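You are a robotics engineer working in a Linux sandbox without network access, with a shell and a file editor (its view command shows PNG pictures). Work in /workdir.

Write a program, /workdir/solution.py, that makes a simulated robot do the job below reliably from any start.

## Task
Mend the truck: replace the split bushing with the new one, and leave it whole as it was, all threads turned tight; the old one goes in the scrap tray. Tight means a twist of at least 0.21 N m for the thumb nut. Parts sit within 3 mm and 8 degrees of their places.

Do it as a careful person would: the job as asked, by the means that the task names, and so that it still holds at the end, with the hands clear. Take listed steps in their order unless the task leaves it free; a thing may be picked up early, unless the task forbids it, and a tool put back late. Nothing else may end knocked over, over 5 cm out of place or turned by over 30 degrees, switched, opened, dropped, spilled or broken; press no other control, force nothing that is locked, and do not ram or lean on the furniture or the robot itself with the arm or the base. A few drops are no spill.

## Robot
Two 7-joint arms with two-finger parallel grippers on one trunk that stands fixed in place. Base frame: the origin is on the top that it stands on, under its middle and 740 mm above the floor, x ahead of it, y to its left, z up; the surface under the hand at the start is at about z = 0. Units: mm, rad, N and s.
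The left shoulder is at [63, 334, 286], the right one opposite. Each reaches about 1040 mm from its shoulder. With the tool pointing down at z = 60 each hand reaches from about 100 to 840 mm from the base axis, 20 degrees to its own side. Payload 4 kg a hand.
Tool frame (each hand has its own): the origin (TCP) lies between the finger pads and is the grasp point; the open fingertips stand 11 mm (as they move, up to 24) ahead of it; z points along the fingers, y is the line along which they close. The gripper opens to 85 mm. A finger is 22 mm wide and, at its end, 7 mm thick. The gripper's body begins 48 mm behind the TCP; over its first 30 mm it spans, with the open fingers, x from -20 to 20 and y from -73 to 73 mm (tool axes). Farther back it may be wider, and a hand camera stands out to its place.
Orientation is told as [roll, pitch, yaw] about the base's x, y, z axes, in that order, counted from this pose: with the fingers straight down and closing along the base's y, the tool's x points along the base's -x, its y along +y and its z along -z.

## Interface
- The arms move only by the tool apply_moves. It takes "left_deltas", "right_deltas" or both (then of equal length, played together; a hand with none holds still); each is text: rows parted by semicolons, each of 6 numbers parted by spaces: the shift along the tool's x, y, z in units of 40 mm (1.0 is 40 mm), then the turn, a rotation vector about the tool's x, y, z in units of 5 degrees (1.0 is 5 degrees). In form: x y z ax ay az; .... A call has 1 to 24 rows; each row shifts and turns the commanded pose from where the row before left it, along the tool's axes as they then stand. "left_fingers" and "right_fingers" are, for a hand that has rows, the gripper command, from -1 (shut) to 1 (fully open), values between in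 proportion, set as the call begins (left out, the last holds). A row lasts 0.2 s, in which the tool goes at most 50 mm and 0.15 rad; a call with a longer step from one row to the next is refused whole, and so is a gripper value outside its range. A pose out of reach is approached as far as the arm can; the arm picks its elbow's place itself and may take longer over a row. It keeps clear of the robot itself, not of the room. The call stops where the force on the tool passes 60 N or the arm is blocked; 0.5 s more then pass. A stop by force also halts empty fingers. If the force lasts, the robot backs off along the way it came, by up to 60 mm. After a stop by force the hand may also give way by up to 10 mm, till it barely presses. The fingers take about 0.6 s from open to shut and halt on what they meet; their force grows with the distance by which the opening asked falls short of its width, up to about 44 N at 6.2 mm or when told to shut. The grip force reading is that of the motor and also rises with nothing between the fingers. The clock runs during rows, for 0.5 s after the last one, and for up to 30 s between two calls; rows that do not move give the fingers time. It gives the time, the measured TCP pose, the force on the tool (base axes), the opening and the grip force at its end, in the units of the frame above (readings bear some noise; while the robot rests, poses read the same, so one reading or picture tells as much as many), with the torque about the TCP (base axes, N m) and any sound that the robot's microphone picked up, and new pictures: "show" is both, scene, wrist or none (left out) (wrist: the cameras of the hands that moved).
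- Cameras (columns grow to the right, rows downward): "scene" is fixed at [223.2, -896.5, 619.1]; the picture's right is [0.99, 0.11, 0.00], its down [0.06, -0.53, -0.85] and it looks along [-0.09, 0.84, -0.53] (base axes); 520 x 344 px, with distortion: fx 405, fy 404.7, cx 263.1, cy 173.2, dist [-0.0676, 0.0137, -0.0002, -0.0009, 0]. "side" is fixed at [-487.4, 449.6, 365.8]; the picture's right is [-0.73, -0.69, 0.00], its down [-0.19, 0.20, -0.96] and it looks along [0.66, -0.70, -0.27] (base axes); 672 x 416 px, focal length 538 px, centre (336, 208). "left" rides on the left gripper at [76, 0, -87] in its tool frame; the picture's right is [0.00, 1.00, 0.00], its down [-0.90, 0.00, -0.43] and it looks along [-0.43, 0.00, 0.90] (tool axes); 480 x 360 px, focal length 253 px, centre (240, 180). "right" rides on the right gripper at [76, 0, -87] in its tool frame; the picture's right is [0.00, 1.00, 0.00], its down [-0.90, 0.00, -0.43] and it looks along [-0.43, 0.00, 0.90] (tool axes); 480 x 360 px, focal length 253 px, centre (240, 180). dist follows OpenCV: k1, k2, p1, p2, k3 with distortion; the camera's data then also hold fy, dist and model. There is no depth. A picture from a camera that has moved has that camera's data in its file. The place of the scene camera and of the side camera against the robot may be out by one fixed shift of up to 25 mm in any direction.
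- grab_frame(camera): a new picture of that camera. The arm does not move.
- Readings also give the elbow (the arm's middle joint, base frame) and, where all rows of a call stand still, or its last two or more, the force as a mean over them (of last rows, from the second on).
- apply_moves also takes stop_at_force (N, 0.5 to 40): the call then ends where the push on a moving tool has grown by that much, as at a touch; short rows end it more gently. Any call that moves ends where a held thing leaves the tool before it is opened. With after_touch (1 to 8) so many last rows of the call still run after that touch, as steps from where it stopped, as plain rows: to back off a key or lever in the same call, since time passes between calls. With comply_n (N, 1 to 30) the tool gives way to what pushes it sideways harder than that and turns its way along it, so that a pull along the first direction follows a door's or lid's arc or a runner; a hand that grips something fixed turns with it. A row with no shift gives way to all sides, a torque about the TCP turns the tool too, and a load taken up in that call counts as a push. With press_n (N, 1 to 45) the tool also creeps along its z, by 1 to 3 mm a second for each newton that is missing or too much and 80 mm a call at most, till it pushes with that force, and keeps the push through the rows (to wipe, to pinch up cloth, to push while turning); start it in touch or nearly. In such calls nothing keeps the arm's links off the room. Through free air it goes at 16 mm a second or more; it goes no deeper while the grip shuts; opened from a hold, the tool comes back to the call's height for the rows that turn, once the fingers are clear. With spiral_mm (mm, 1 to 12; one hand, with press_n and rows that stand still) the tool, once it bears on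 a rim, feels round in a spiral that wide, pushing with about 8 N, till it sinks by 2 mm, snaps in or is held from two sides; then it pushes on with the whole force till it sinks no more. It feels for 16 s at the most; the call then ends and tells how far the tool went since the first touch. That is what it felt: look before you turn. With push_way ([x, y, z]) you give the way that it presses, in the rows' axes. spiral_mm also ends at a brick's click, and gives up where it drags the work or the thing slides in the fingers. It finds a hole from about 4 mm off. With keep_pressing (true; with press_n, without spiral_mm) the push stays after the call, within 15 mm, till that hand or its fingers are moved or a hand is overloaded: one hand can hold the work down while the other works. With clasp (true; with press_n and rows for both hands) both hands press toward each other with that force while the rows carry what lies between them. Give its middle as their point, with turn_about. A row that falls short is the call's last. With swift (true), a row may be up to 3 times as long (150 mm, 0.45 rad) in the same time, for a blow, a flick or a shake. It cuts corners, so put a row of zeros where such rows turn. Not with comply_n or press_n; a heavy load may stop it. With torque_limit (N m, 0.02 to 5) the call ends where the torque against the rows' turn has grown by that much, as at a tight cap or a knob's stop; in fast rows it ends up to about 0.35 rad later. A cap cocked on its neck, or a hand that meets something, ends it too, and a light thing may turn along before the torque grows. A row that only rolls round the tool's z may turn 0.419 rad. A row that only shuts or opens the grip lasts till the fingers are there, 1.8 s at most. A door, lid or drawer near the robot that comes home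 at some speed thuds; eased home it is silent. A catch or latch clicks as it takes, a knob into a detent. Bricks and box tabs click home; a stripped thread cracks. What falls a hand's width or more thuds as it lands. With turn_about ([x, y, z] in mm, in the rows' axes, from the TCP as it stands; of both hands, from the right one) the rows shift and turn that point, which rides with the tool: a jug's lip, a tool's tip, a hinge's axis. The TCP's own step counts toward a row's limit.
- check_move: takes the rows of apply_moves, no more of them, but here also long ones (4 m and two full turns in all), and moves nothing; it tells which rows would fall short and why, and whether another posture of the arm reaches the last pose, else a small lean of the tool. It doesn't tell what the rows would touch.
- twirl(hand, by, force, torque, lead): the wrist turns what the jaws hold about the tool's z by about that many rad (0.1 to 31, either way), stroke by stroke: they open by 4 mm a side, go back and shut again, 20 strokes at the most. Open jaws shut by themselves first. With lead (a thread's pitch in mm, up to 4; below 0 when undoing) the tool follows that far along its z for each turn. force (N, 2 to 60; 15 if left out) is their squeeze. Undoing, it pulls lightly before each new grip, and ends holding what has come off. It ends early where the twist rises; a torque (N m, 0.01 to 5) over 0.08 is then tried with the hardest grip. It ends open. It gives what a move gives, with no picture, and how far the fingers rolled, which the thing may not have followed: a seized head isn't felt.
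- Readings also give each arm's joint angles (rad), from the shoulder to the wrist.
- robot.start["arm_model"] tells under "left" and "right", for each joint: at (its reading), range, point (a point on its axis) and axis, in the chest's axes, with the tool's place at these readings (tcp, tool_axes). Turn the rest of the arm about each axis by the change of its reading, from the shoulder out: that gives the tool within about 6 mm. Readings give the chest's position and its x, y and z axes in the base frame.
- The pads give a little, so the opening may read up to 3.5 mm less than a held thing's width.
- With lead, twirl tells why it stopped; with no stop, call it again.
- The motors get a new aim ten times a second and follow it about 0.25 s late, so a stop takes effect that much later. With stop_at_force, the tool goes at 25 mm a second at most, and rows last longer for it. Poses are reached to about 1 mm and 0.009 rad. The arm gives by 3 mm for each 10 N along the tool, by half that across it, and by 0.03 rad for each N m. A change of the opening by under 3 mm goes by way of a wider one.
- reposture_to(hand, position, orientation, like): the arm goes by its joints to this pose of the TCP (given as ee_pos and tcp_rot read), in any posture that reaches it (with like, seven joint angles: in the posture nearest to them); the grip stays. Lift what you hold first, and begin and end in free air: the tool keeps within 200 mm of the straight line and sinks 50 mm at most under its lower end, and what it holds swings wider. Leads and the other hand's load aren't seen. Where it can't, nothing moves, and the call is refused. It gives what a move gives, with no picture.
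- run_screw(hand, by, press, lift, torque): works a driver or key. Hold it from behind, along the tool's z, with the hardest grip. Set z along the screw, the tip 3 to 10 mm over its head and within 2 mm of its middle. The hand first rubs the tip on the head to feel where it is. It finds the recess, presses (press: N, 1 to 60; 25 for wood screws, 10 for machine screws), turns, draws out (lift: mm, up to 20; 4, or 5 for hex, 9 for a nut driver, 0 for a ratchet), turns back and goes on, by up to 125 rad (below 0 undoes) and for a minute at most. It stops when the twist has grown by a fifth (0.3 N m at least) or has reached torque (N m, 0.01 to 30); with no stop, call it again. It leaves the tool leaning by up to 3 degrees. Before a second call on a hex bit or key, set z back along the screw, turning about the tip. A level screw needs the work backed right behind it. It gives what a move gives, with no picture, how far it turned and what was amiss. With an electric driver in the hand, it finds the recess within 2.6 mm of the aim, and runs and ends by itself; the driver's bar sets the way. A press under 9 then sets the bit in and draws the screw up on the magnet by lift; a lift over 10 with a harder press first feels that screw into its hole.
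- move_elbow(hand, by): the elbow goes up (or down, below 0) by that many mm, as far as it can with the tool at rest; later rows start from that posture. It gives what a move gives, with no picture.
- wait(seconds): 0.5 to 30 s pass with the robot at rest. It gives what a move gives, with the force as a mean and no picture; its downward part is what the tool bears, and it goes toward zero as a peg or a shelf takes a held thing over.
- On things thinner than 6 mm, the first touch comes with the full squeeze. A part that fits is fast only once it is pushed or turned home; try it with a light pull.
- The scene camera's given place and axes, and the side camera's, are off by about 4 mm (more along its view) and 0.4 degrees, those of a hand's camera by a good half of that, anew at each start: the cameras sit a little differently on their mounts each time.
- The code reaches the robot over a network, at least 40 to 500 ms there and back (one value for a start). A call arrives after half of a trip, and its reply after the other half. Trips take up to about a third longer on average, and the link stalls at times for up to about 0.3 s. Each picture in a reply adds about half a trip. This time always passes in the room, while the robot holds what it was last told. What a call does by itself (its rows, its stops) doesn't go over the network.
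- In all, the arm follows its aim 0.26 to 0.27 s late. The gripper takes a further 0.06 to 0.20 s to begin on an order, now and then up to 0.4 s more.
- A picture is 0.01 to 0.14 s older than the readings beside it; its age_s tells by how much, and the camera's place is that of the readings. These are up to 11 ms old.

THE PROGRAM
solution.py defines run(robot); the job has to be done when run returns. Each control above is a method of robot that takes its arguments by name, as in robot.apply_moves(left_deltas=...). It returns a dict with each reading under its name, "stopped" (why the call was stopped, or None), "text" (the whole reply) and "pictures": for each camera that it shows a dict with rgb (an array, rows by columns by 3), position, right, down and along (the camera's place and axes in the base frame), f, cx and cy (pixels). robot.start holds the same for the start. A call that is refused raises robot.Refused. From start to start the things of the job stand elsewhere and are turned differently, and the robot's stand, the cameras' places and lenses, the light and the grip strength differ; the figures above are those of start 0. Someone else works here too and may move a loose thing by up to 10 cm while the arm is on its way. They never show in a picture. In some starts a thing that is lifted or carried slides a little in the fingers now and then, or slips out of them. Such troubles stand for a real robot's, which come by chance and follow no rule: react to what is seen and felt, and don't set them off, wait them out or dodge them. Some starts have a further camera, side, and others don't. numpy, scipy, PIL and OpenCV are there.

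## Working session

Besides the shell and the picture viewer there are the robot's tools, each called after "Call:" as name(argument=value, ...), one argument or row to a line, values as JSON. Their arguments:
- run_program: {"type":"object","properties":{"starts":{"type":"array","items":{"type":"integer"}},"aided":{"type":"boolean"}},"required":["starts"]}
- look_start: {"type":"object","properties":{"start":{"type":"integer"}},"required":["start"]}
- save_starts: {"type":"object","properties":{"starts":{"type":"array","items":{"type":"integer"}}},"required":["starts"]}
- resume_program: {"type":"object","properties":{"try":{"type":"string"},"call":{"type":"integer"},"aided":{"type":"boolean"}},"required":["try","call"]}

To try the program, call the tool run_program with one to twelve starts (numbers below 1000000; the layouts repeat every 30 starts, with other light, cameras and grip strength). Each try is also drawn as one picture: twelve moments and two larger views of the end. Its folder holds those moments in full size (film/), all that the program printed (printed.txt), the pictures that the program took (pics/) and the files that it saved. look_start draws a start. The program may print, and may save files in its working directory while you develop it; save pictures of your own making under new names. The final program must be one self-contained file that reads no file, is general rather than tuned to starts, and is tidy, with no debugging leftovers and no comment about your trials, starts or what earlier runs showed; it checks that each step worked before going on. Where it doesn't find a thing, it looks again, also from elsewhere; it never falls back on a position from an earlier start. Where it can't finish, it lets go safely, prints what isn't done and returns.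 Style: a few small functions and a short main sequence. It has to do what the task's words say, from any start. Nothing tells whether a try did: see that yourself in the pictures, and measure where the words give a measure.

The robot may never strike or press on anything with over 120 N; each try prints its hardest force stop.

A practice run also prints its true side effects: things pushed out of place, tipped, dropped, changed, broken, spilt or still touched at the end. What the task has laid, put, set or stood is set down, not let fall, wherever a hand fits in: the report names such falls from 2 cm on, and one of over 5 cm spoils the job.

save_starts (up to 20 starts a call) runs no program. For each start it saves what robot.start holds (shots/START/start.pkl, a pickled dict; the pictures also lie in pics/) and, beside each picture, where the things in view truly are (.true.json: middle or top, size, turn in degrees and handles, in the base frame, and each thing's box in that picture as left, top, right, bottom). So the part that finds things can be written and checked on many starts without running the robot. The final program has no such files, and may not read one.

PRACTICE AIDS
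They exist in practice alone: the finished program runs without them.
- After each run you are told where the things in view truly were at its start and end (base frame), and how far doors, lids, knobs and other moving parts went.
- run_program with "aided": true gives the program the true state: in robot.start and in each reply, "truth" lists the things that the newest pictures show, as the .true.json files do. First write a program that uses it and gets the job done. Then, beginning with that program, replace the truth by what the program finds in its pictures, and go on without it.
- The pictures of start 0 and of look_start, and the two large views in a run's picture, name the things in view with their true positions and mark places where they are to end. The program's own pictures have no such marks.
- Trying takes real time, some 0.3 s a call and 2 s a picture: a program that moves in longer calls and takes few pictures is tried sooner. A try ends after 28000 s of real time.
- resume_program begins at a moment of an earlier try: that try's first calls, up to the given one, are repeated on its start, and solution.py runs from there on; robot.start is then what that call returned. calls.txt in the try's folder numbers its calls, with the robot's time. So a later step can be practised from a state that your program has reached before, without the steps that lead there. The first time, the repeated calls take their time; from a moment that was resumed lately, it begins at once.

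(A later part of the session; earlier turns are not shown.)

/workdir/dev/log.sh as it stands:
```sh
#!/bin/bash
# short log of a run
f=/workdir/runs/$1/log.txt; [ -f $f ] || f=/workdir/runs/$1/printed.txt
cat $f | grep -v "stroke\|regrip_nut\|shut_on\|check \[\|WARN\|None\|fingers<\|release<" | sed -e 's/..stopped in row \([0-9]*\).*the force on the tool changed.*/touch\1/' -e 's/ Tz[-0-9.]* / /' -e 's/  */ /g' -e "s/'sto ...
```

Call:
run_program(
  starts=[127,129,130,131,132,133,134,135,137,138,140,141],
  aided=true,
)

```text
start 127: the program ran to its end; ended at 747 s after 409 calls; force stops 0; side effects: none; picture: runs/036_start127/film.png
truly, at the start (base frame, mm): new bushing middle [393.0, -313.0, 8.0], turned -118.0 degrees; wheel hanger middle [293.0, -344.0, 67.0], turned -45.0 degrees; cone bushing middle [276.0, -361.0, 67.0], turned -45.0 degrees; thick washer middle [276.0, -361.0, 76.0], turned -45.0 degrees; thumb nut middle [276.0, -361.0, 87.0], turned -45.0 degrees; split bushing middle [276.0, -361.0, 48.0], turned -45.0 degrees; truck scrap top [28.0, -141.0, 4.0], turned -45.0 degrees; leaflet middle [528.0, -229.0, 133.0], turned -38.0 degrees; peg board middle [537.0, -594.0, 11.0], turned -45.0 degrees; sun stick middle [262.0, 106.0, 9.0], turned -134.0 degrees
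truly, at the end (base frame, mm): new bushing middle [276.0, -361.0, 47.0], turned -58.0 degrees; wheel hanger middle [293.0, -343.0, 67.0], turned -46.0 degrees; cone bushing middle [275.0, -361.0, 67.0], turned -45.0 degrees; thick washer middle [275.0, -361.0, 76.0], turned 134.0 degrees; thumb nut middle [276.0, -361.0, 87.0], turned 62.0 degrees; split bushing middle [28.0, -139.0, 12.0], turned 103.0 degrees; truck scrap top [28.0, -142.0, 4.0], turned -45.0 degrees; leaflet middle [528.0, -229.0, 133.0], turned -38.0 degrees; sun stick middle [262.0, 106.0, 9.0], turned -134.0 degrees; scrap tray middle [28.0, -142.0, 14.0], turned -45.0 degrees; peg board middle [537.0, -594.0, 11.0], turned -45.0 degrees

start 129: the program ran to its end; ended at 800 s after 471 calls; force stops 0; side effects: none; picture: runs/036_start129/film.png
truly, at the start (base frame, mm): new bushing middle [404.0, -565.0, 8.0], turned 103.0 degrees; wheel hanger middle [293.0, -344.0, 67.0], turned -45.0 degrees; cone bushing middle [276.0, -361.0, 67.0], turned -45.0 degrees; thick washer middle [276.0, -361.0, 76.0], turned -45.0 degrees; thumb nut middle [276.0, -361.0, 87.0], turned -45.0 degrees; split bushing middle [276.0, -361.0, 48.0], turned -45.0 degrees; truck scrap top [28.0, -141.0, 4.0], turned -45.0 degrees; leaflet middle [589.0, -226.0, 133.0], turned -38.0 degrees; peg board middle [537.0, -594.0, 11.0], turned -45.0 degrees; sun stick middle [262.0, 106.0, 9.0], turned -134.0 degrees
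truly, at the end (base frame, mm): new bushing middle [276.0, -360.0, 47.0], turned -91.0 degrees; wheel hanger middle [293.0, -343.0, 67.0], turned -45.0 degrees; cone bushing middle [275.0, -361.0, 67.0], turned -103.0 degrees; thick washer middle [275.0, -361.0, 76.0], turned -42.0 degrees; thumb nut middle [276.0, -361.0, 87.0], turned 78.0 degrees; split bushing middle [30.0, -141.0, 12.0], turned 116.0 degrees; truck scrap top [28.0, -141.0, 4.0], turned -45.0 degrees; leaflet middle [589.0, -226.0, 133.0], turned -38.0 degrees; sun stick middle [262.0, 106.0, 9.0], turned -134.0 degrees; scrap tray middle [28.0, -141.0, 14.0], turned -45.0 degrees; peg board middle [537.0, -594.0, 11.0], turned -45.0 degrees
Trying again: the wheel hanger does not sit in its place.

start 130: the program ran to its end; ended at 856 s after 447 calls; force stops 0; side effects: none; picture: runs/036_start130/film.png
truly, at the start (base frame, mm): new bushing middle [451.0, -450.0, 8.0], turned 178.0 degrees; wheel hanger middle [293.0, -344.0, 67.0], turned -45.0 degrees; cone bushing middle [276.0, -361.0, 67.0], turned -45.0 degrees; thick washer middle [276.0, -361.0, 76.0], turned -45.0 degrees; thumb nut middle [276.0, -361.0, 87.0], turned -45.0 degrees; split bushing middle [276.0, -361.0, 48.0], turned -45.0 degrees; leaflet middle [455.0, -149.0, 133.0], turned -48.0 degrees; peg board middle [537.0, -594.0, 11.0], turned -45.0 degrees; sun stick middle [262.0, 106.0, 9.0], turned -134.0 degrees
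truly, at the end (base frame, mm): new bushing middle [276.0, -360.0, 47.0], turned 87.0 degrees; wheel hanger middle [293.0, -343.0, 67.0], turned -46.0 degrees; cone bushing middle [275.0, -361.0, 67.0], turned -178.0 degrees; thick washer middle [275.0, -361.0, 76.0], turned -175.0 degrees; thumb nut middle [276.0, -361.0, 87.0], turned 26.0 degrees; split bushing middle [34.0, -133.0, 12.0], turned 133.0 degrees; truck scrap top [28.0, -141.0, 4.0], turned -45.0 degrees; leaflet middle [455.0, -149.0, 133.0], turned -48.0 degrees; sun stick middle [262.0, 106.0, 9.0], turned -134.0 degrees; scrap tray middle [28.0, -141.0, 14.0], turned -45.0 degrees; peg board middle [537.0, -594.0, 11.0], turned -45.0 degrees

start 131: the program ran to its end; ended at 973 s after 541 calls; force stops 0; side effects: none; picture: runs/036_start131/film.png
truly, at the start (base frame, mm): new bushing middle [466.0, -375.0, 8.0], turned -59.0 degrees; wheel hanger middle [293.0, -344.0, 67.0], turned -45.0 degrees; cone bushing middle [276.0, -361.0, 67.0], turned -45.0 degrees; thick washer middle [276.0, -361.0, 76.0], turned -45.0 degrees; thumb nut middle [276.0, -361.0, 87.0], turned -45.0 degrees; split bushing middle [276.0, -361.0, 48.0], turned -45.0 degrees; truck scrap top [28.0, -141.0, 4.0], turned -45.0 degrees; leaflet middle [401.0, -113.0, 133.0], turned -47.0 degrees; peg board middle [537.0, -594.0, 11.0], turned -45.0 degrees; sun stick middle [262.0, 106.0, 9.0], turned -134.0 degrees
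truly, at the end (base frame, mm): new bushing middle [276.0, -360.0, 47.0], turned -73.0 degrees; wheel hanger middle [293.0, -343.0, 67.0], turned -46.0 degrees; cone bushing middle [276.0, -361.0, 67.0], turned 23.0 degrees; thick washer middle [275.0, -361.0, 76.0], turned -45.0 degrees; thumb nut middle [276.0, -361.0, 87.0], turned -61.0 degrees; split bushing middle [30.0, -140.0, 12.0], turned 171.0 degrees; truck scrap top [28.0, -142.0, 4.0], turned -45.0 degrees; leaflet middle [401.0, -113.0, 133.0], turned -47.0 degrees; sun stick middle [262.0, 106.0, 9.0], turned -134.0 degrees; scrap tray middle [28.0, -142.0, 14.0], turned -45.0 degrees; peg board middle [537.0, -594.0, 11.0], turned -45.0 degrees
Trying again: the split bushing has slipped out of the fingers.
Trying again: the cone bushing has slid in the fingers.

start 132: the program ran to its end; ended at 858 s after 404 calls; force stops 0; side effects: none; picture: runs/036_start132/film.png
truly, at the start (base frame, mm): new bushing middle [390.0, -525.0, 8.0], turned 167.0 degrees; wheel hanger middle [328.0, -379.0, 67.0], turned -45.0 degrees; cone bushing middle [311.0, -396.0, 67.0], turned -45.0 degrees; thick washer middle [311.0, -396.0, 76.0], turned -45.0 degrees; thumb nut middle [311.0, -396.0, 87.0], turned -45.0 degrees; split bushing middle [311.0, -396.0, 48.0], turned -45.0 degrees; truck scrap top [64.0, -177.0, 4.0], turned -45.0 degrees; leaflet middle [524.0, -280.0, 133.0], turned -42.0 degrees; peg board middle [573.0, -629.0, 11.0], turned -45.0 degrees; sun stick middle [297.0, 71.0, 9.0], turned -134.0 degrees
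truly, at the end (base frame, mm): new bushing middle [311.0, -396.0, 47.0], turned 151.0 degrees; wheel hanger middle [329.0, -378.0, 67.0], turned -46.0 degrees; cone bushing middle [311.0, -396.0, 67.0], turned 91.0 degrees; thick washer middle [311.0, -396.0, 76.0], turned -45.0 degrees; thumb nut middle [311.0, -396.0, 87.0], turned -26.0 degrees; split bushing middle [65.0, -171.0, 12.0], turned 80.0 degrees; truck scrap top [64.0, -177.0, 4.0], turned -45.0 degrees; leaflet middle [524.0, -280.0, 133.0], turned -42.0 degrees; sun stick middle [297.0, 71.0, 9.0], turned -134.0 degrees; scrap tray middle [64.0, -177.0, 14.0], turned -45.0 degrees; peg board middle [573.0, -629.0, 11.0], turned -45.0 degrees

start 133: the program ran to its end; ended at 803 s after 481 calls; force stops 0; side effects: none; picture: runs/036_start133/film.png
truly, at the start (base frame, mm): new bushing middle [402.0, -551.0, 8.0], turned -90.0 degrees; wheel hanger middle [293.0, -344.0, 67.0], turned -45.0 degrees; cone bushing middle [276.0, -361.0, 67.0], turned -45.0 degrees; thick washer middle [276.0, -361.0, 76.0], turned -45.0 degrees; thumb nut middle [276.0, -361.0, 87.0], turned -45.0 degrees; split bushing middle [276.0, -361.0, 48.0], turned -45.0 degrees; truck scrap top [28.0, -141.0, 4.0], turned -45.0 degrees; leaflet middle [541.0, -155.0, 133.0], turned -48.0 degrees; peg board middle [537.0, -594.0, 11.0], turned -45.0 degrees; sun stick middle [262.0, 106.0, 9.0], turned -134.0 degrees
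truly, at the end (base frame, mm): new bushing middle [276.0, -360.0, 47.0], turned 165.0 degrees; wheel hanger middle [293.0, -343.0, 67.0], turned -45.0 degrees; cone bushing middle [275.0, -360.0, 67.0], turned -179.0 degrees; thick washer middle [275.0, -361.0, 76.0], turned -14.0 degrees; thumb nut middle [276.0, -361.0, 87.0], turned -58.0 degrees; split bushing middle [28.0, -141.0, 12.0], turned 90.0 degrees; truck scrap top [28.0, -142.0, 4.0], turned -45.0 degrees; leaflet middle [541.0, -155.0, 133.0], turned -48.0 degrees; sun stick middle [262.0, 106.0, 9.0], turned -134.0 degrees; scrap tray middle [28.0, -142.0, 14.0], turned -45.0 degrees; peg board middle [537.0, -594.0, 11.0], turned -45.0 degrees
Trying again: the cone bushing has slid in the fingers.

start 134: the program ran to its end; ended at 913 s after 460 calls; force stops 0; side effects: none; picture: runs/036_start134/film.png
truly, at the start (base frame, mm): new bushing middle [501.0, -612.0, 18.0], turned -57.0 degrees; wheel hanger middle [363.0, -414.0, 67.0], turned -45.0 degrees; cone bushing middle [346.0, -431.0, 67.0], turned -45.0 degrees; thick washer middle [346.0, -431.0, 76.0], turned -45.0 degrees; thumb nut middle [346.0, -431.0, 87.0], turned -45.0 degrees; split bushing middle [346.0, -431.0, 48.0], turned -45.0 degrees; truck scrap top [99.0, -212.0, 4.0], turned -45.0 degrees; leaflet middle [559.0, -229.0, 133.0], turned -53.0 degrees; peg board middle [460.0, -643.0, 11.0], turned -29.0 degrees; sun stick middle [332.0, 35.0, 9.0], turned -134.0 degrees
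truly, at the end (base frame, mm): new bushing middle [347.0, -431.0, 47.0], turned -72.0 degrees; wheel hanger middle [364.0, -414.0, 67.0], turned -45.0 degrees; cone bushing middle [346.0, -432.0, 67.0], turned 7.0 degrees; thick washer middle [346.0, -431.0, 76.0], turned 53.0 degrees; thumb nut middle [346.0, -431.0, 87.0], turned -135.0 degrees; split bushing middle [94.0, -213.0, 12.0], turned 81.0 degrees; truck scrap top [99.0, -212.0, 4.0], turned -45.0 degrees; leaflet middle [559.0, -229.0, 133.0], turned -53.0 degrees; peg board middle [460.0, -643.0, 11.0], turned -29.0 degrees; sun stick middle [332.0, 35.0, 9.0], turned -134.0 degrees; scrap tray middle [99.0, -212.0, 14.0], turned -45.0 degrees
Trying again: the thick washer has slipped out of the fingers.
Trying again: the cone bushing has slipped out of the fingers.

start 135: the program ran to its end; ended at 890 s after 453 calls; force stops 0; side effects: none; picture: runs/036_start135/film.png
truly, at the start (base frame, mm): new bushing middle [445.0, -431.0, 8.0], turned 104.0 degrees; wheel hanger middle [293.0, -344.0, 67.0], turned -45.0 degrees; cone bushing middle [276.0, -361.0, 67.0], turned -45.0 degrees; thick washer middle [276.0, -361.0, 76.0], turned -45.0 degrees; thumb nut middle [276.0, -361.0, 87.0], turned -45.0 degrees; split bushing middle [276.0, -361.0, 48.0], turned -45.0 degrees; leaflet middle [445.0, -123.0, 133.0], turned -48.0 degrees; peg board middle [537.0, -594.0, 11.0], turned -45.0 degrees; sun stick middle [262.0, 106.0, 9.0], turned -134.0 degrees
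truly, at the end (base frame, mm): new bushing middle [276.0, -361.0, 47.0], turned -122.0 degrees; wheel hanger middle [293.0, -343.0, 67.0], turned -46.0 degrees; cone bushing middle [275.0, -361.0, 67.0], turned -43.0 degrees; thick washer middle [275.0, -361.0, 76.0], turned 134.0 degrees; thumb nut middle [276.0, -361.0, 87.0], turned 58.0 degrees; split bushing middle [25.0, -142.0, 12.0], turned 90.0 degrees; truck scrap top [28.0, -142.0, 4.0], turned -45.0 degrees; leaflet middle [445.0, -123.0, 133.0], turned -48.0 degrees; sun stick middle [262.0, 106.0, 9.0], turned -134.0 degrees; scrap tray middle [28.0, -142.0, 14.0], turned -45.0 degrees; peg board middle [537.0, -594.0, 11.0], turned -45.0 degrees
Trying again: the fingers have missed the new bushing.

start 137: the program ran to its end; ended at 845 s after 488 calls; force stops 0; side effects: none; picture: runs/036_start137/film.png
truly, at the start (base frame, mm): new bushing middle [437.0, -526.0, 8.0], turned -138.0 degrees; wheel hanger middle [293.0, -344.0, 67.0], turned -45.0 degrees; cone bushing middle [276.0, -361.0, 67.0], turned -45.0 degrees; thick washer middle [276.0, -361.0, 76.0], turned -45.0 degrees; thumb nut middle [276.0, -361.0, 87.0], turned -45.0 degrees; split bushing middle [276.0, -361.0, 48.0], turned -45.0 degrees; truck scrap top [28.0, -141.0, 4.0], turned -45.0 degrees; leaflet middle [512.0, -123.0, 133.0], turned -29.0 degrees; peg board middle [537.0, -594.0, 11.0], turned -45.0 degrees; sun stick middle [262.0, 106.0, 9.0], turned -134.0 degrees
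truly, at the end (base frame, mm): new bushing middle [276.0, -361.0, 47.0], turned -121.0 degrees; wheel hanger middle [293.0, -343.0, 67.0], turned -46.0 degrees; cone bushing middle [275.0, -360.0, 67.0], turned -15.0 degrees; thick washer middle [275.0, -361.0, 76.0], turned -28.0 degrees; thumb nut middle [276.0, -361.0, 87.0], turned 165.0 degrees; split bushing middle [31.0, -137.0, 12.0], turned 130.0 degrees; truck scrap top [28.0, -141.0, 4.0], turned -45.0 degrees; sun stick middle [262.0, 106.0, 9.0], turned -134.0 degrees; leaflet middle [512.0, -123.0, 133.0], turned -29.0 degrees; scrap tray middle [28.0, -141.0, 14.0], turned -45.0 degrees; peg board middle [537.0, -594.0, 11.0], turned -45.0 degrees
Trying again: the split bushing has slipped out of the fingers.
Trying again: the thick washer has slipped out of the fingers.

start 138: the program ran to its end; ended at 807 s after 425 calls; force stops 0; side effects: none; picture: runs/036_start138/film.png
truly, at the start (base frame, mm): new bushing middle [434.0, -452.0, 8.0], turned -147.0 degrees; wheel hanger middle [293.0, -344.0, 67.0], turned -45.0 degrees; cone bushing middle [276.0, -361.0, 67.0], turned -45.0 degrees; thick washer middle [276.0, -361.0, 76.0], turned -45.0 degrees; thumb nut middle [276.0, -361.0, 87.0], turned -45.0 degrees; split bushing middle [276.0, -361.0, 48.0], turned -45.0 degrees; truck scrap top [28.0, -141.0, 4.0], turned -45.0 degrees; leaflet middle [464.0, -140.0, 133.0], turned -36.0 degrees; peg board middle [537.0, -594.0, 11.0], turned -45.0 degrees
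truly, at the end (base frame, mm): new bushing middle [276.0, -360.0, 47.0], turned 92.0 degrees; wheel hanger middle [293.0, -343.0, 67.0], turned -46.0 degrees; cone bushing middle [275.0, -361.0, 67.0], turned 1.0 degrees; thick washer middle [275.0, -361.0, 76.0], turned -120.0 degrees; thumb nut middle [276.0, -361.0, 87.0], turned -16.0 degrees; split bushing middle [32.0, -138.0, 12.0], turned -49.0 degrees; truck scrap top [28.0, -141.0, 4.0], turned -45.0 degrees; leaflet middle [464.0, -140.0, 133.0], turned -36.0 degrees; sun stick middle [262.0, 106.0, 9.0], turned -134.0 degrees; scrap tray middle [28.0, -141.0, 14.0], turned -45.0 degrees; peg board middle [537.0, -594.0, 11.0], turned -45.0 degrees

start 140: the program ran to its end; ended at 714 s after 428 calls; force stops 0; side effects: none; picture: runs/036_start140/film.png
truly, at the start (base frame, mm): new bushing middle [263.0, -175.0, 8.0], turned -157.0 degrees; wheel hanger middle [164.0, -150.0, 67.0], turned -90.0 degrees; cone bushing middle [140.0, -150.0, 67.0], turned -90.0 degrees; thick washer middle [140.0, -150.0, 76.0], turned -90.0 degrees; thumb nut middle [140.0, -150.0, 87.0], turned -90.0 degrees; split bushing middle [140.0, -150.0, 48.0], turned -90.0 degrees; truck scrap top [120.0, 180.0, 4.0], turned -90.0 degrees; leaflet middle [445.0, -265.0, 133.0], turned -90.0 degrees; peg board middle [160.0, -500.0, 11.0], turned -90.0 degrees; sun stick middle [460.0, 190.0, 9.0], turned -179.0 degrees
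truly, at the end (base frame, mm): new bushing middle [140.0, -150.0, 47.0], turned -127.0 degrees; wheel hanger middle [165.0, -150.0, 67.0], turned -90.0 degrees; cone bushing middle [140.0, -150.0, 67.0], turned -119.0 degrees; thick washer middle [140.0, -150.0, 76.0], turned -73.0 degrees; thumb nut middle [140.0, -150.0, 87.0], turned 131.0 degrees; split bushing middle [120.0, 184.0, 12.0], turned 38.0 degrees; truck scrap top [120.0, 180.0, 4.0], turned -90.0 degrees; leaflet middle [445.0, -265.0, 133.0], turned -90.0 degrees; scrap tray middle [120.0, 180.0, 14.0], turned -90.0 degrees; peg board middle [160.0, -500.0, 11.0], turned -90.0 degrees
Trying again: the fingers do not get down to the new bushing.
Trying again: something beside the new bushing is in the fingers' way.

start 141: the program ran to its end; ended at 1079 s after 646 calls; force stops 0; side effects: none; picture: runs/036_start141/film.png
truly, at the start (base frame, mm): new bushing middle [190.0, -355.0, 8.0], turned 15.0 degrees; wheel hanger middle [164.0, -150.0, 67.0], turned -90.0 degrees; cone bushing middle [140.0, -150.0, 67.0], turned -90.0 degrees; thick washer middle [140.0, -150.0, 76.0], turned -90.0 degrees; thumb nut middle [140.0, -150.0, 87.0], turned -90.0 degrees; truck scrap top [120.0, 180.0, 4.0], turned -90.0 degrees; leaflet middle [466.0, -223.0, 133.0], turned -78.0 degrees; sun stick middle [460.0, 190.0, 9.0], turned -179.0 degrees
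truly, at the end (base frame, mm): new bushing middle [140.0, -150.0, 47.0], turned 1.0 degrees; wheel hanger middle [165.0, -150.0, 67.0], turned -90.0 degrees; cone bushing middle [140.0, -150.0, 67.0], turned 121.0 degrees; thick washer middle [140.0, -150.0, 76.0], turned 98.0 degrees; thumb nut middle [140.0, -150.0, 87.0], turned -117.0 degrees; split bushing middle [124.0, 174.0, 12.0], turned 20.0 degrees; truck scrap top [120.0, 180.0, 4.0], turned -90.0 degrees; leaflet middle [466.0, -223.0, 133.0], turned -78.0 degrees; scrap tray middle [120.0, 180.0, 14.0], turned -90.0 degrees; peg board middle [160.0, -500.0, 11.0], turned -90.0 degrees
Trying again: the fingers have missed the thumb nut.
Trying again: the thumb nut has slipped out of the fingers.
Taking the hanger off: the thumb nut lies under the hanger.
```

```bash
cd /workdir; cp -r src src_036; for d in runs/036_*; do grep -h "tighten" $d/log.txt | grep -v '^==' | tail -1 | grep -o "Tz[-0-9.]*\|rose to the torque[^']*" | tr '\n' ' ' | cut -c1-120; echo; done | sort | uniq -c; echo; bash dev/log.sh 036_start129 | sed -n '/put on wheel hanger/,/put on cone/p' | grep -v 'settle\|travel' | sed -e 's/look .*\(hanger[^ ]* [^ ]* [^ ]*\).*/look \1/' | cut -c1-150 | sed -n '8,32p'
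```

```text
     12 

 425.1 slide<pick r 7 [ 340.5 -457.2 65.2] e[ 0.1 -1.9 -0.2] y89.9 t11.5 F[-0.1 0.5 -4.6] w23.5 H[34.4 0.4 4.4]t25 
 chosen, cost 256, clash 0 0 top 178 legs 3 way 0
 look hanger[292, -343, 121]y-45t1
 grip wheel hanger 0.79 [-0.11 0.37 0.79 -0. -0. -0. ]
 432.1 slide<find_pin r 5 [ 315.6 -319.6 107.9] e[-1.3 -0.9 1.1] y45.0 t12.3 F[ 0.4 0.2 -4.2] w23.5 H[34.5 0.1 4.4]t1 
 433.1 find_pin<thread r 2 [ 316.3 -319.3 106.3] e[-1. -0.3 0.4] y45.0 t12.6 F[ 0. -0.2 -4.3] w23.5 H[34.6 -0.3 3.9]t1 
 434.0 find_pin<thread r 2 [ 317.6 -320.1 106.1] e[ 0.3 -1.1 0.2] y45.0 t12.6 F[-0.5 0. -4.3] w23.5 H[34.8 -0.2 4.8]t1 
 435.0 find_pin<thread r 2 [ 317.4 -319.8 105.7] e[ 0.1 -0.8 -0.2] y45.0 t12.6 F[ 0.4 -0.2 -4.8] w23.5 H[34.9 -0.6 4.4]t1 
 437.2 find_pin<thread r 8 [ 317.4 -319. 98.3] e[0.1 0.3 0.5] y44.9 t12.9 F[ 0.1 -0.8 -4.4] w23.5 H[34.9 -0.5 4.2]t1 
 441.8 slide<thread r 21 [ 316.9 -319.5 63.8] e[-0.5 -0.1 4.9] y44.9 t13.0 F[ 1.1 -0.2 -3.9] w23.5 H[34.8 0.2 4.7]t1 touch20
 443.0 slide<thread r 4 [ 317. -319.5 63.8] e[-0.2 0.1 4.9] y44.9 t13.0 F[-1.2 0.5 -2.7] w23.5 H[34.8 0.3 4.8]t1 touch3
 look hanger[294, -343, 66]y-45t3
 find wheel hanger in 1: [0.74, 0.73, 0.6] [ 275.4 -359.9 58.4] [-0. 8.1 44.9]
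!! Trying again: the wheel hanger does not sit in its place.
 look hanger[294, -343, 66]y-45t3
 look hanger[294, -343, 66]y-45t3
 look hanger[294, -343, 66]y-45t3
 look hanger[294, -343, 66]y-45t3
 find wheel hanger in 4: [0.74, 0.74, 0.74, 0.69, 0.67, 0.65] [ 276.4 -359.6 55.6] [ 0.3 2.8 45.1]
 chosen, cost 45, clash 0 0 top 170 legs 3 way 0
 look hanger[294, -343, 66]y-45t3
 find wheel hanger in 1: [0.73, 0.72, 0.58] [ 275.6 -359.9 57.9] [-0. 7.1 44.9]
 473.8 pick<take r 4 [ 326.1 -309.4 92.6] e[0.1 0.2 0.3] y45.0 t19.4 F[ 0.2 -0.9 0. ] w35.9 
 476.4 pick<take r 10 [ 317.3 -316.8 60. ] e[-0.6 0.9 -0.3] y45.0 t19.4 F[-0.7 -0.3 -0.4] w35.9 
 480.5 slide<pick r 12 [ 317.3 -317.4 111.8] e[-0.9 0.2 -0. ] y44.9 t19.7 F[ 0.8 -0.2 -3.8] w23.5 H[34.6 -0.3 5.8]t3 
```

```bash
cd /workdir && bash dev/log.sh 036_start140 | sed -n '/put on new/,/put on wheel/p' | grep -v 'settle\|travel' | sed -e 's/look \(new[^ ]* [^ ]* [^ ]*\).*/look \1/' | cut -c1-150 | uniq | head -42
```

```text
== put on new bushing
 chosen, cost 18, clash 0 33 top 300 legs 3 way 0
 look new[263, -175, 8]y-157t0
 find new bushing in 1: [0.95, 0.91] [ 263. -174.6 -1. ] [0. 0. 0.]
 329.9 sound<pick l 3 [ 263.6 -174.6 59.6] e[ 0.6 -0. 1.5] y89.9 t0.0 F[-0.3 0.4 1. ] w42.9 
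 332.5 slide<sound l 12 [ 263.7 -174.8 31.8] e[ 0.6 -0.3 13.4] y89.9 t0.1 F[ 0.9 -0.3 0.2] w42.4 touch10
 333.9 slide<sound l 5 [ 264.8 -174.9 23.6] e[ 0.8 -0. 5.2] y90.0 t0.0 F[ 2.7 0.1 -0.5] w42.4 touch4
 335.1 slide<sound l 3 [ 264.8 -175.4 22.4] e[-0.8 -0.5 4. ] y89.9 t0.0 F[1.3 0.4 0.4] w42.4 touch3
 level -1.0 -> 0.0
 336.5 pick<take l 4 [ 263.6 -175.3 31.3] e[ 0.6 -0.2 0.2] y90.0 t0.2 F[ 2.7 -0.5 0.4] w42.4 
 337.6 pick<take l 3 [ 264.4 -175.3 30.6] e[ 1.4 -0.2 5.5] y89.9 t0.0 F[2.2 0.3 0.3] w42.4 touch2
 338.8 pick<take l 3 [ 264.3 -175.5 30.7] e[ 1.3 -0.4 5.6] y90.0 t0.1 F[ 0.7 -0.4 -0.9] w42.4 touch3
!! Trying again: the fingers do not get down to the new bushing.
 look new[263, -175, 8]y-157t0
 find new bushing in 3: [0.88, 0.85, 0.85, 0.85, 0.85, 0.84] [ 262.9 -174.7 0.5] [0. 0. 0.]
 chosen, cost 17, clash 0 33 top 170 legs 3 way 0
 look new[263, -175, 8]y-157t0
 find new bushing in 1: [0.97, 0.89] [ 263.1 -174.5 -0.3] [0. 0. 0.]
 369.7 sound<pick l 3 [ 263.5 -174.4 58.7] e[ 0.4 0.1 -0.1] y-104.9 t0.2 F[ 0.9 -0.8 0.1] w42.8 
 372.3 slide<sound l 12 [ 264.6 -174.6 31.3] e[ 1.1 0.1 12.9] y-104.9 t0.2 F[ 2.7 -0.4 0.2] w42.5 touch10
 373.4 slide<sound l 5 [ 264.8 -174.6 30.6] e[-0.6 0.1 12.2] y-104.9 t0.2 F[ 1.9 0.8 -0.4] w42.5 touch3
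 level -0.3 -> 8.2
!! Trying again: something beside the new bushing is in the fingers' way.
 look new[263, -175, 8]y-157t0
 find new bushing in 3: [0.91, 0.87, 0.86, 0.86, 0.86, 0.85] [ 263.2 -174.8 -0.4] [0. 0. 0.]
 chosen, cost 26, clash 0 52 top 170 legs 3 way 0
 look new[263, -175, 8]y-157t0
 find new bushing in 1: [0.95, 0.93] [ 263.4 -174.9 -0.9] [0. 0. 0.]
 401.0 sound<pick l 3 [ 262.7 -175.1 57.4] e[-0.7 -0.2 -0.8] y-30.3 t0.4 F[ 0.2 0.1 -0.4] w42.9 
 403.8 slide<sound l 11 [ 263.4 -175.3 22.2] e[ 0.1 -0.4 3.8] y-30.3 t0.3 F[-0.2 1.2 0.4] w42.9 touch11
 404.8 slide<sound l 2 [ 263.5 -175.4 22.2] e[ 0.2 -0.5 3.8] y-30.3 t0.3 F[-0.6 0.8 0.5] w42.9 touch2
 level -0.9 -> -0.2
 406.3 pick<take l 4 [ 263.1 -174.7 30.9] e[-0. 0. 0.] y-29.8 t0.1 F[0.7 0.1 0.7] w42.4 
 407.5 pick<take l 3 [ 263.4 -175.1 24.6] e[ 0.3 -0.4 -0.3] y-29.8 t0.1 F[0.5 1.2 0.5] w42.4 
 410.5 slide<pick l 7 [ 262.6 -175. 50.4] e[-0.5 -0. 0.6] y-29.8 t0.1 F[-0.4 0.4 -1.3] w24.7 H[ 0.5 -0.3 17.4]t0 
 chosen, cost 4, clash 0 0 top 163 legs 3 way 0
 418.5 thread<mount l 3 [ 141.4 -149.8 133.1] e[ 0.9 -0.4 -0.2] y0.2 t0.0 F[-0.6 -0.1 0. ] w24.7 H[ 0.4 -0.2 17.1]t0 
 look new[141, -150, 116]y-127t0
 grip new bushing [([-0.9, 0.5]), ([-16.8, 0. ])]
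 420.3 slide<find_pin l 5 [ 141.1 -149.3 121.5] e[ 0.5 0.2 -0.9] y0.2 t0.0 F[0.1 0.1 0.3] w24.7 H[ 0.1 0.3 16.5]t0 
 422.7 find_pin<thread l 8 [ 140.4 -149.5 114.1] e[-0.3 -0. -0. ] y0.2 t0.0 F[ 0.7 -0.5 0.5] w24.7 H[ 0.4 0.5 17.1]t0 
 427.6 slide<thread l 24 [ 140.5 -149.3 73.7] e[-0.3 0.3 7.1] y0.2 t0.0 F[ 0.9 -1.3 -1.1] w24.7 H[ 0.5 0.3 16.7]t0 touch22
```

```bash
cd /workdir && ls && ls runs | tail -20 && wc -l src/*.py && grep -h "rose to the torque" runs/036_*/log.txt | head -5
```

```text
dev
log.txt
pics
runs
shots
solution.py
src
src_018
src_020
src_022
src_025
src_027
src_028
src_035
src_036
start0
viz
034_start113
034_start118
034_start120
034_start142
035_start106
035_start109
035_start111
035_start142
036_start127
036_start129
036_start130
036_start131
036_start132
036_start133
036_start134
036_start135
036_start137
036_start138
036_start140
036_start141
   34 src/0_debug.py
  130 src/1_geo.py
  190 src/2_arm.py
  112 src/3_view.py
  110 src/4_fit.py
  356 src/5_things.py
  614 src/6_job.py
 1546 total
 724.5 screw_on<transfer    r  0 [ 275.6 -360.3  110. ] e[0. 0. 0.] y-81.5 t0.2 F[ 0.9 -0.8  0.2] Tz0.01 w43.5 sw-22 j[-57, 21, -60, 141, 34, 33, 68]  ['fingers rolled: 0.017', 'strokes: 2', 'stopped: the twist at the wrist rose to the torque asked for']
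 780.8 screw_on<transfer    r  0 [ 276.  -360.4  110.2] e[0. 0. 0.] y39.1 t0.2 F[ 0.1 -0.4 -0.6] Tz0.0 w44.9 sw11 j[34, 13, 51, 144, -20, 29, -107]  ['fingers rolled: 0.175', 'strokes: 2', 'stopped: the twist at the wrist rose to the torque asked for']
 835.5 screw_on<transfer    r  0 [ 275.7 -359.6  109.6] e[0. 0. 0.] y-81.6 t0.2 F[0.3 0.5 1.1] Tz0.02 w43.7 sw-2 j[-13, 11, -6, 143, 3, 27, 103]  ['fingers rolled: 0.017', 'strokes: 2', 'stopped: the twist at the wrist rose to the torque asked for']
 954.7 screw_on<transfer    r  0 [ 275.7 -361.4  109.7] e[0. 0. 0.] y-96.8 t0.2 F[-0.2 -0.6 -0.5] Tz0.0 w43.7 sw-2 j[-12, 11, -4, 142, 1, 27, 90]  ['fingers rolled: 0.175', 'strokes: 2', 'stopped: the twist at the wrist rose to the torque asked for']
 828.6 screw_on<transfer    r  0 [ 311.3 -396.2  109.5] e[0. 0. 0.] y-97.8 t0.4 F[0.5 0.7 0.3] Tz0.01 w42.1 sw-28 j[-62, 28, -62, 134, 41, 40, 51]  ['fingers rolled: 0.017', 'strokes: 2', 'stopped: the twist at the wrist rose to the torque asked for']
```

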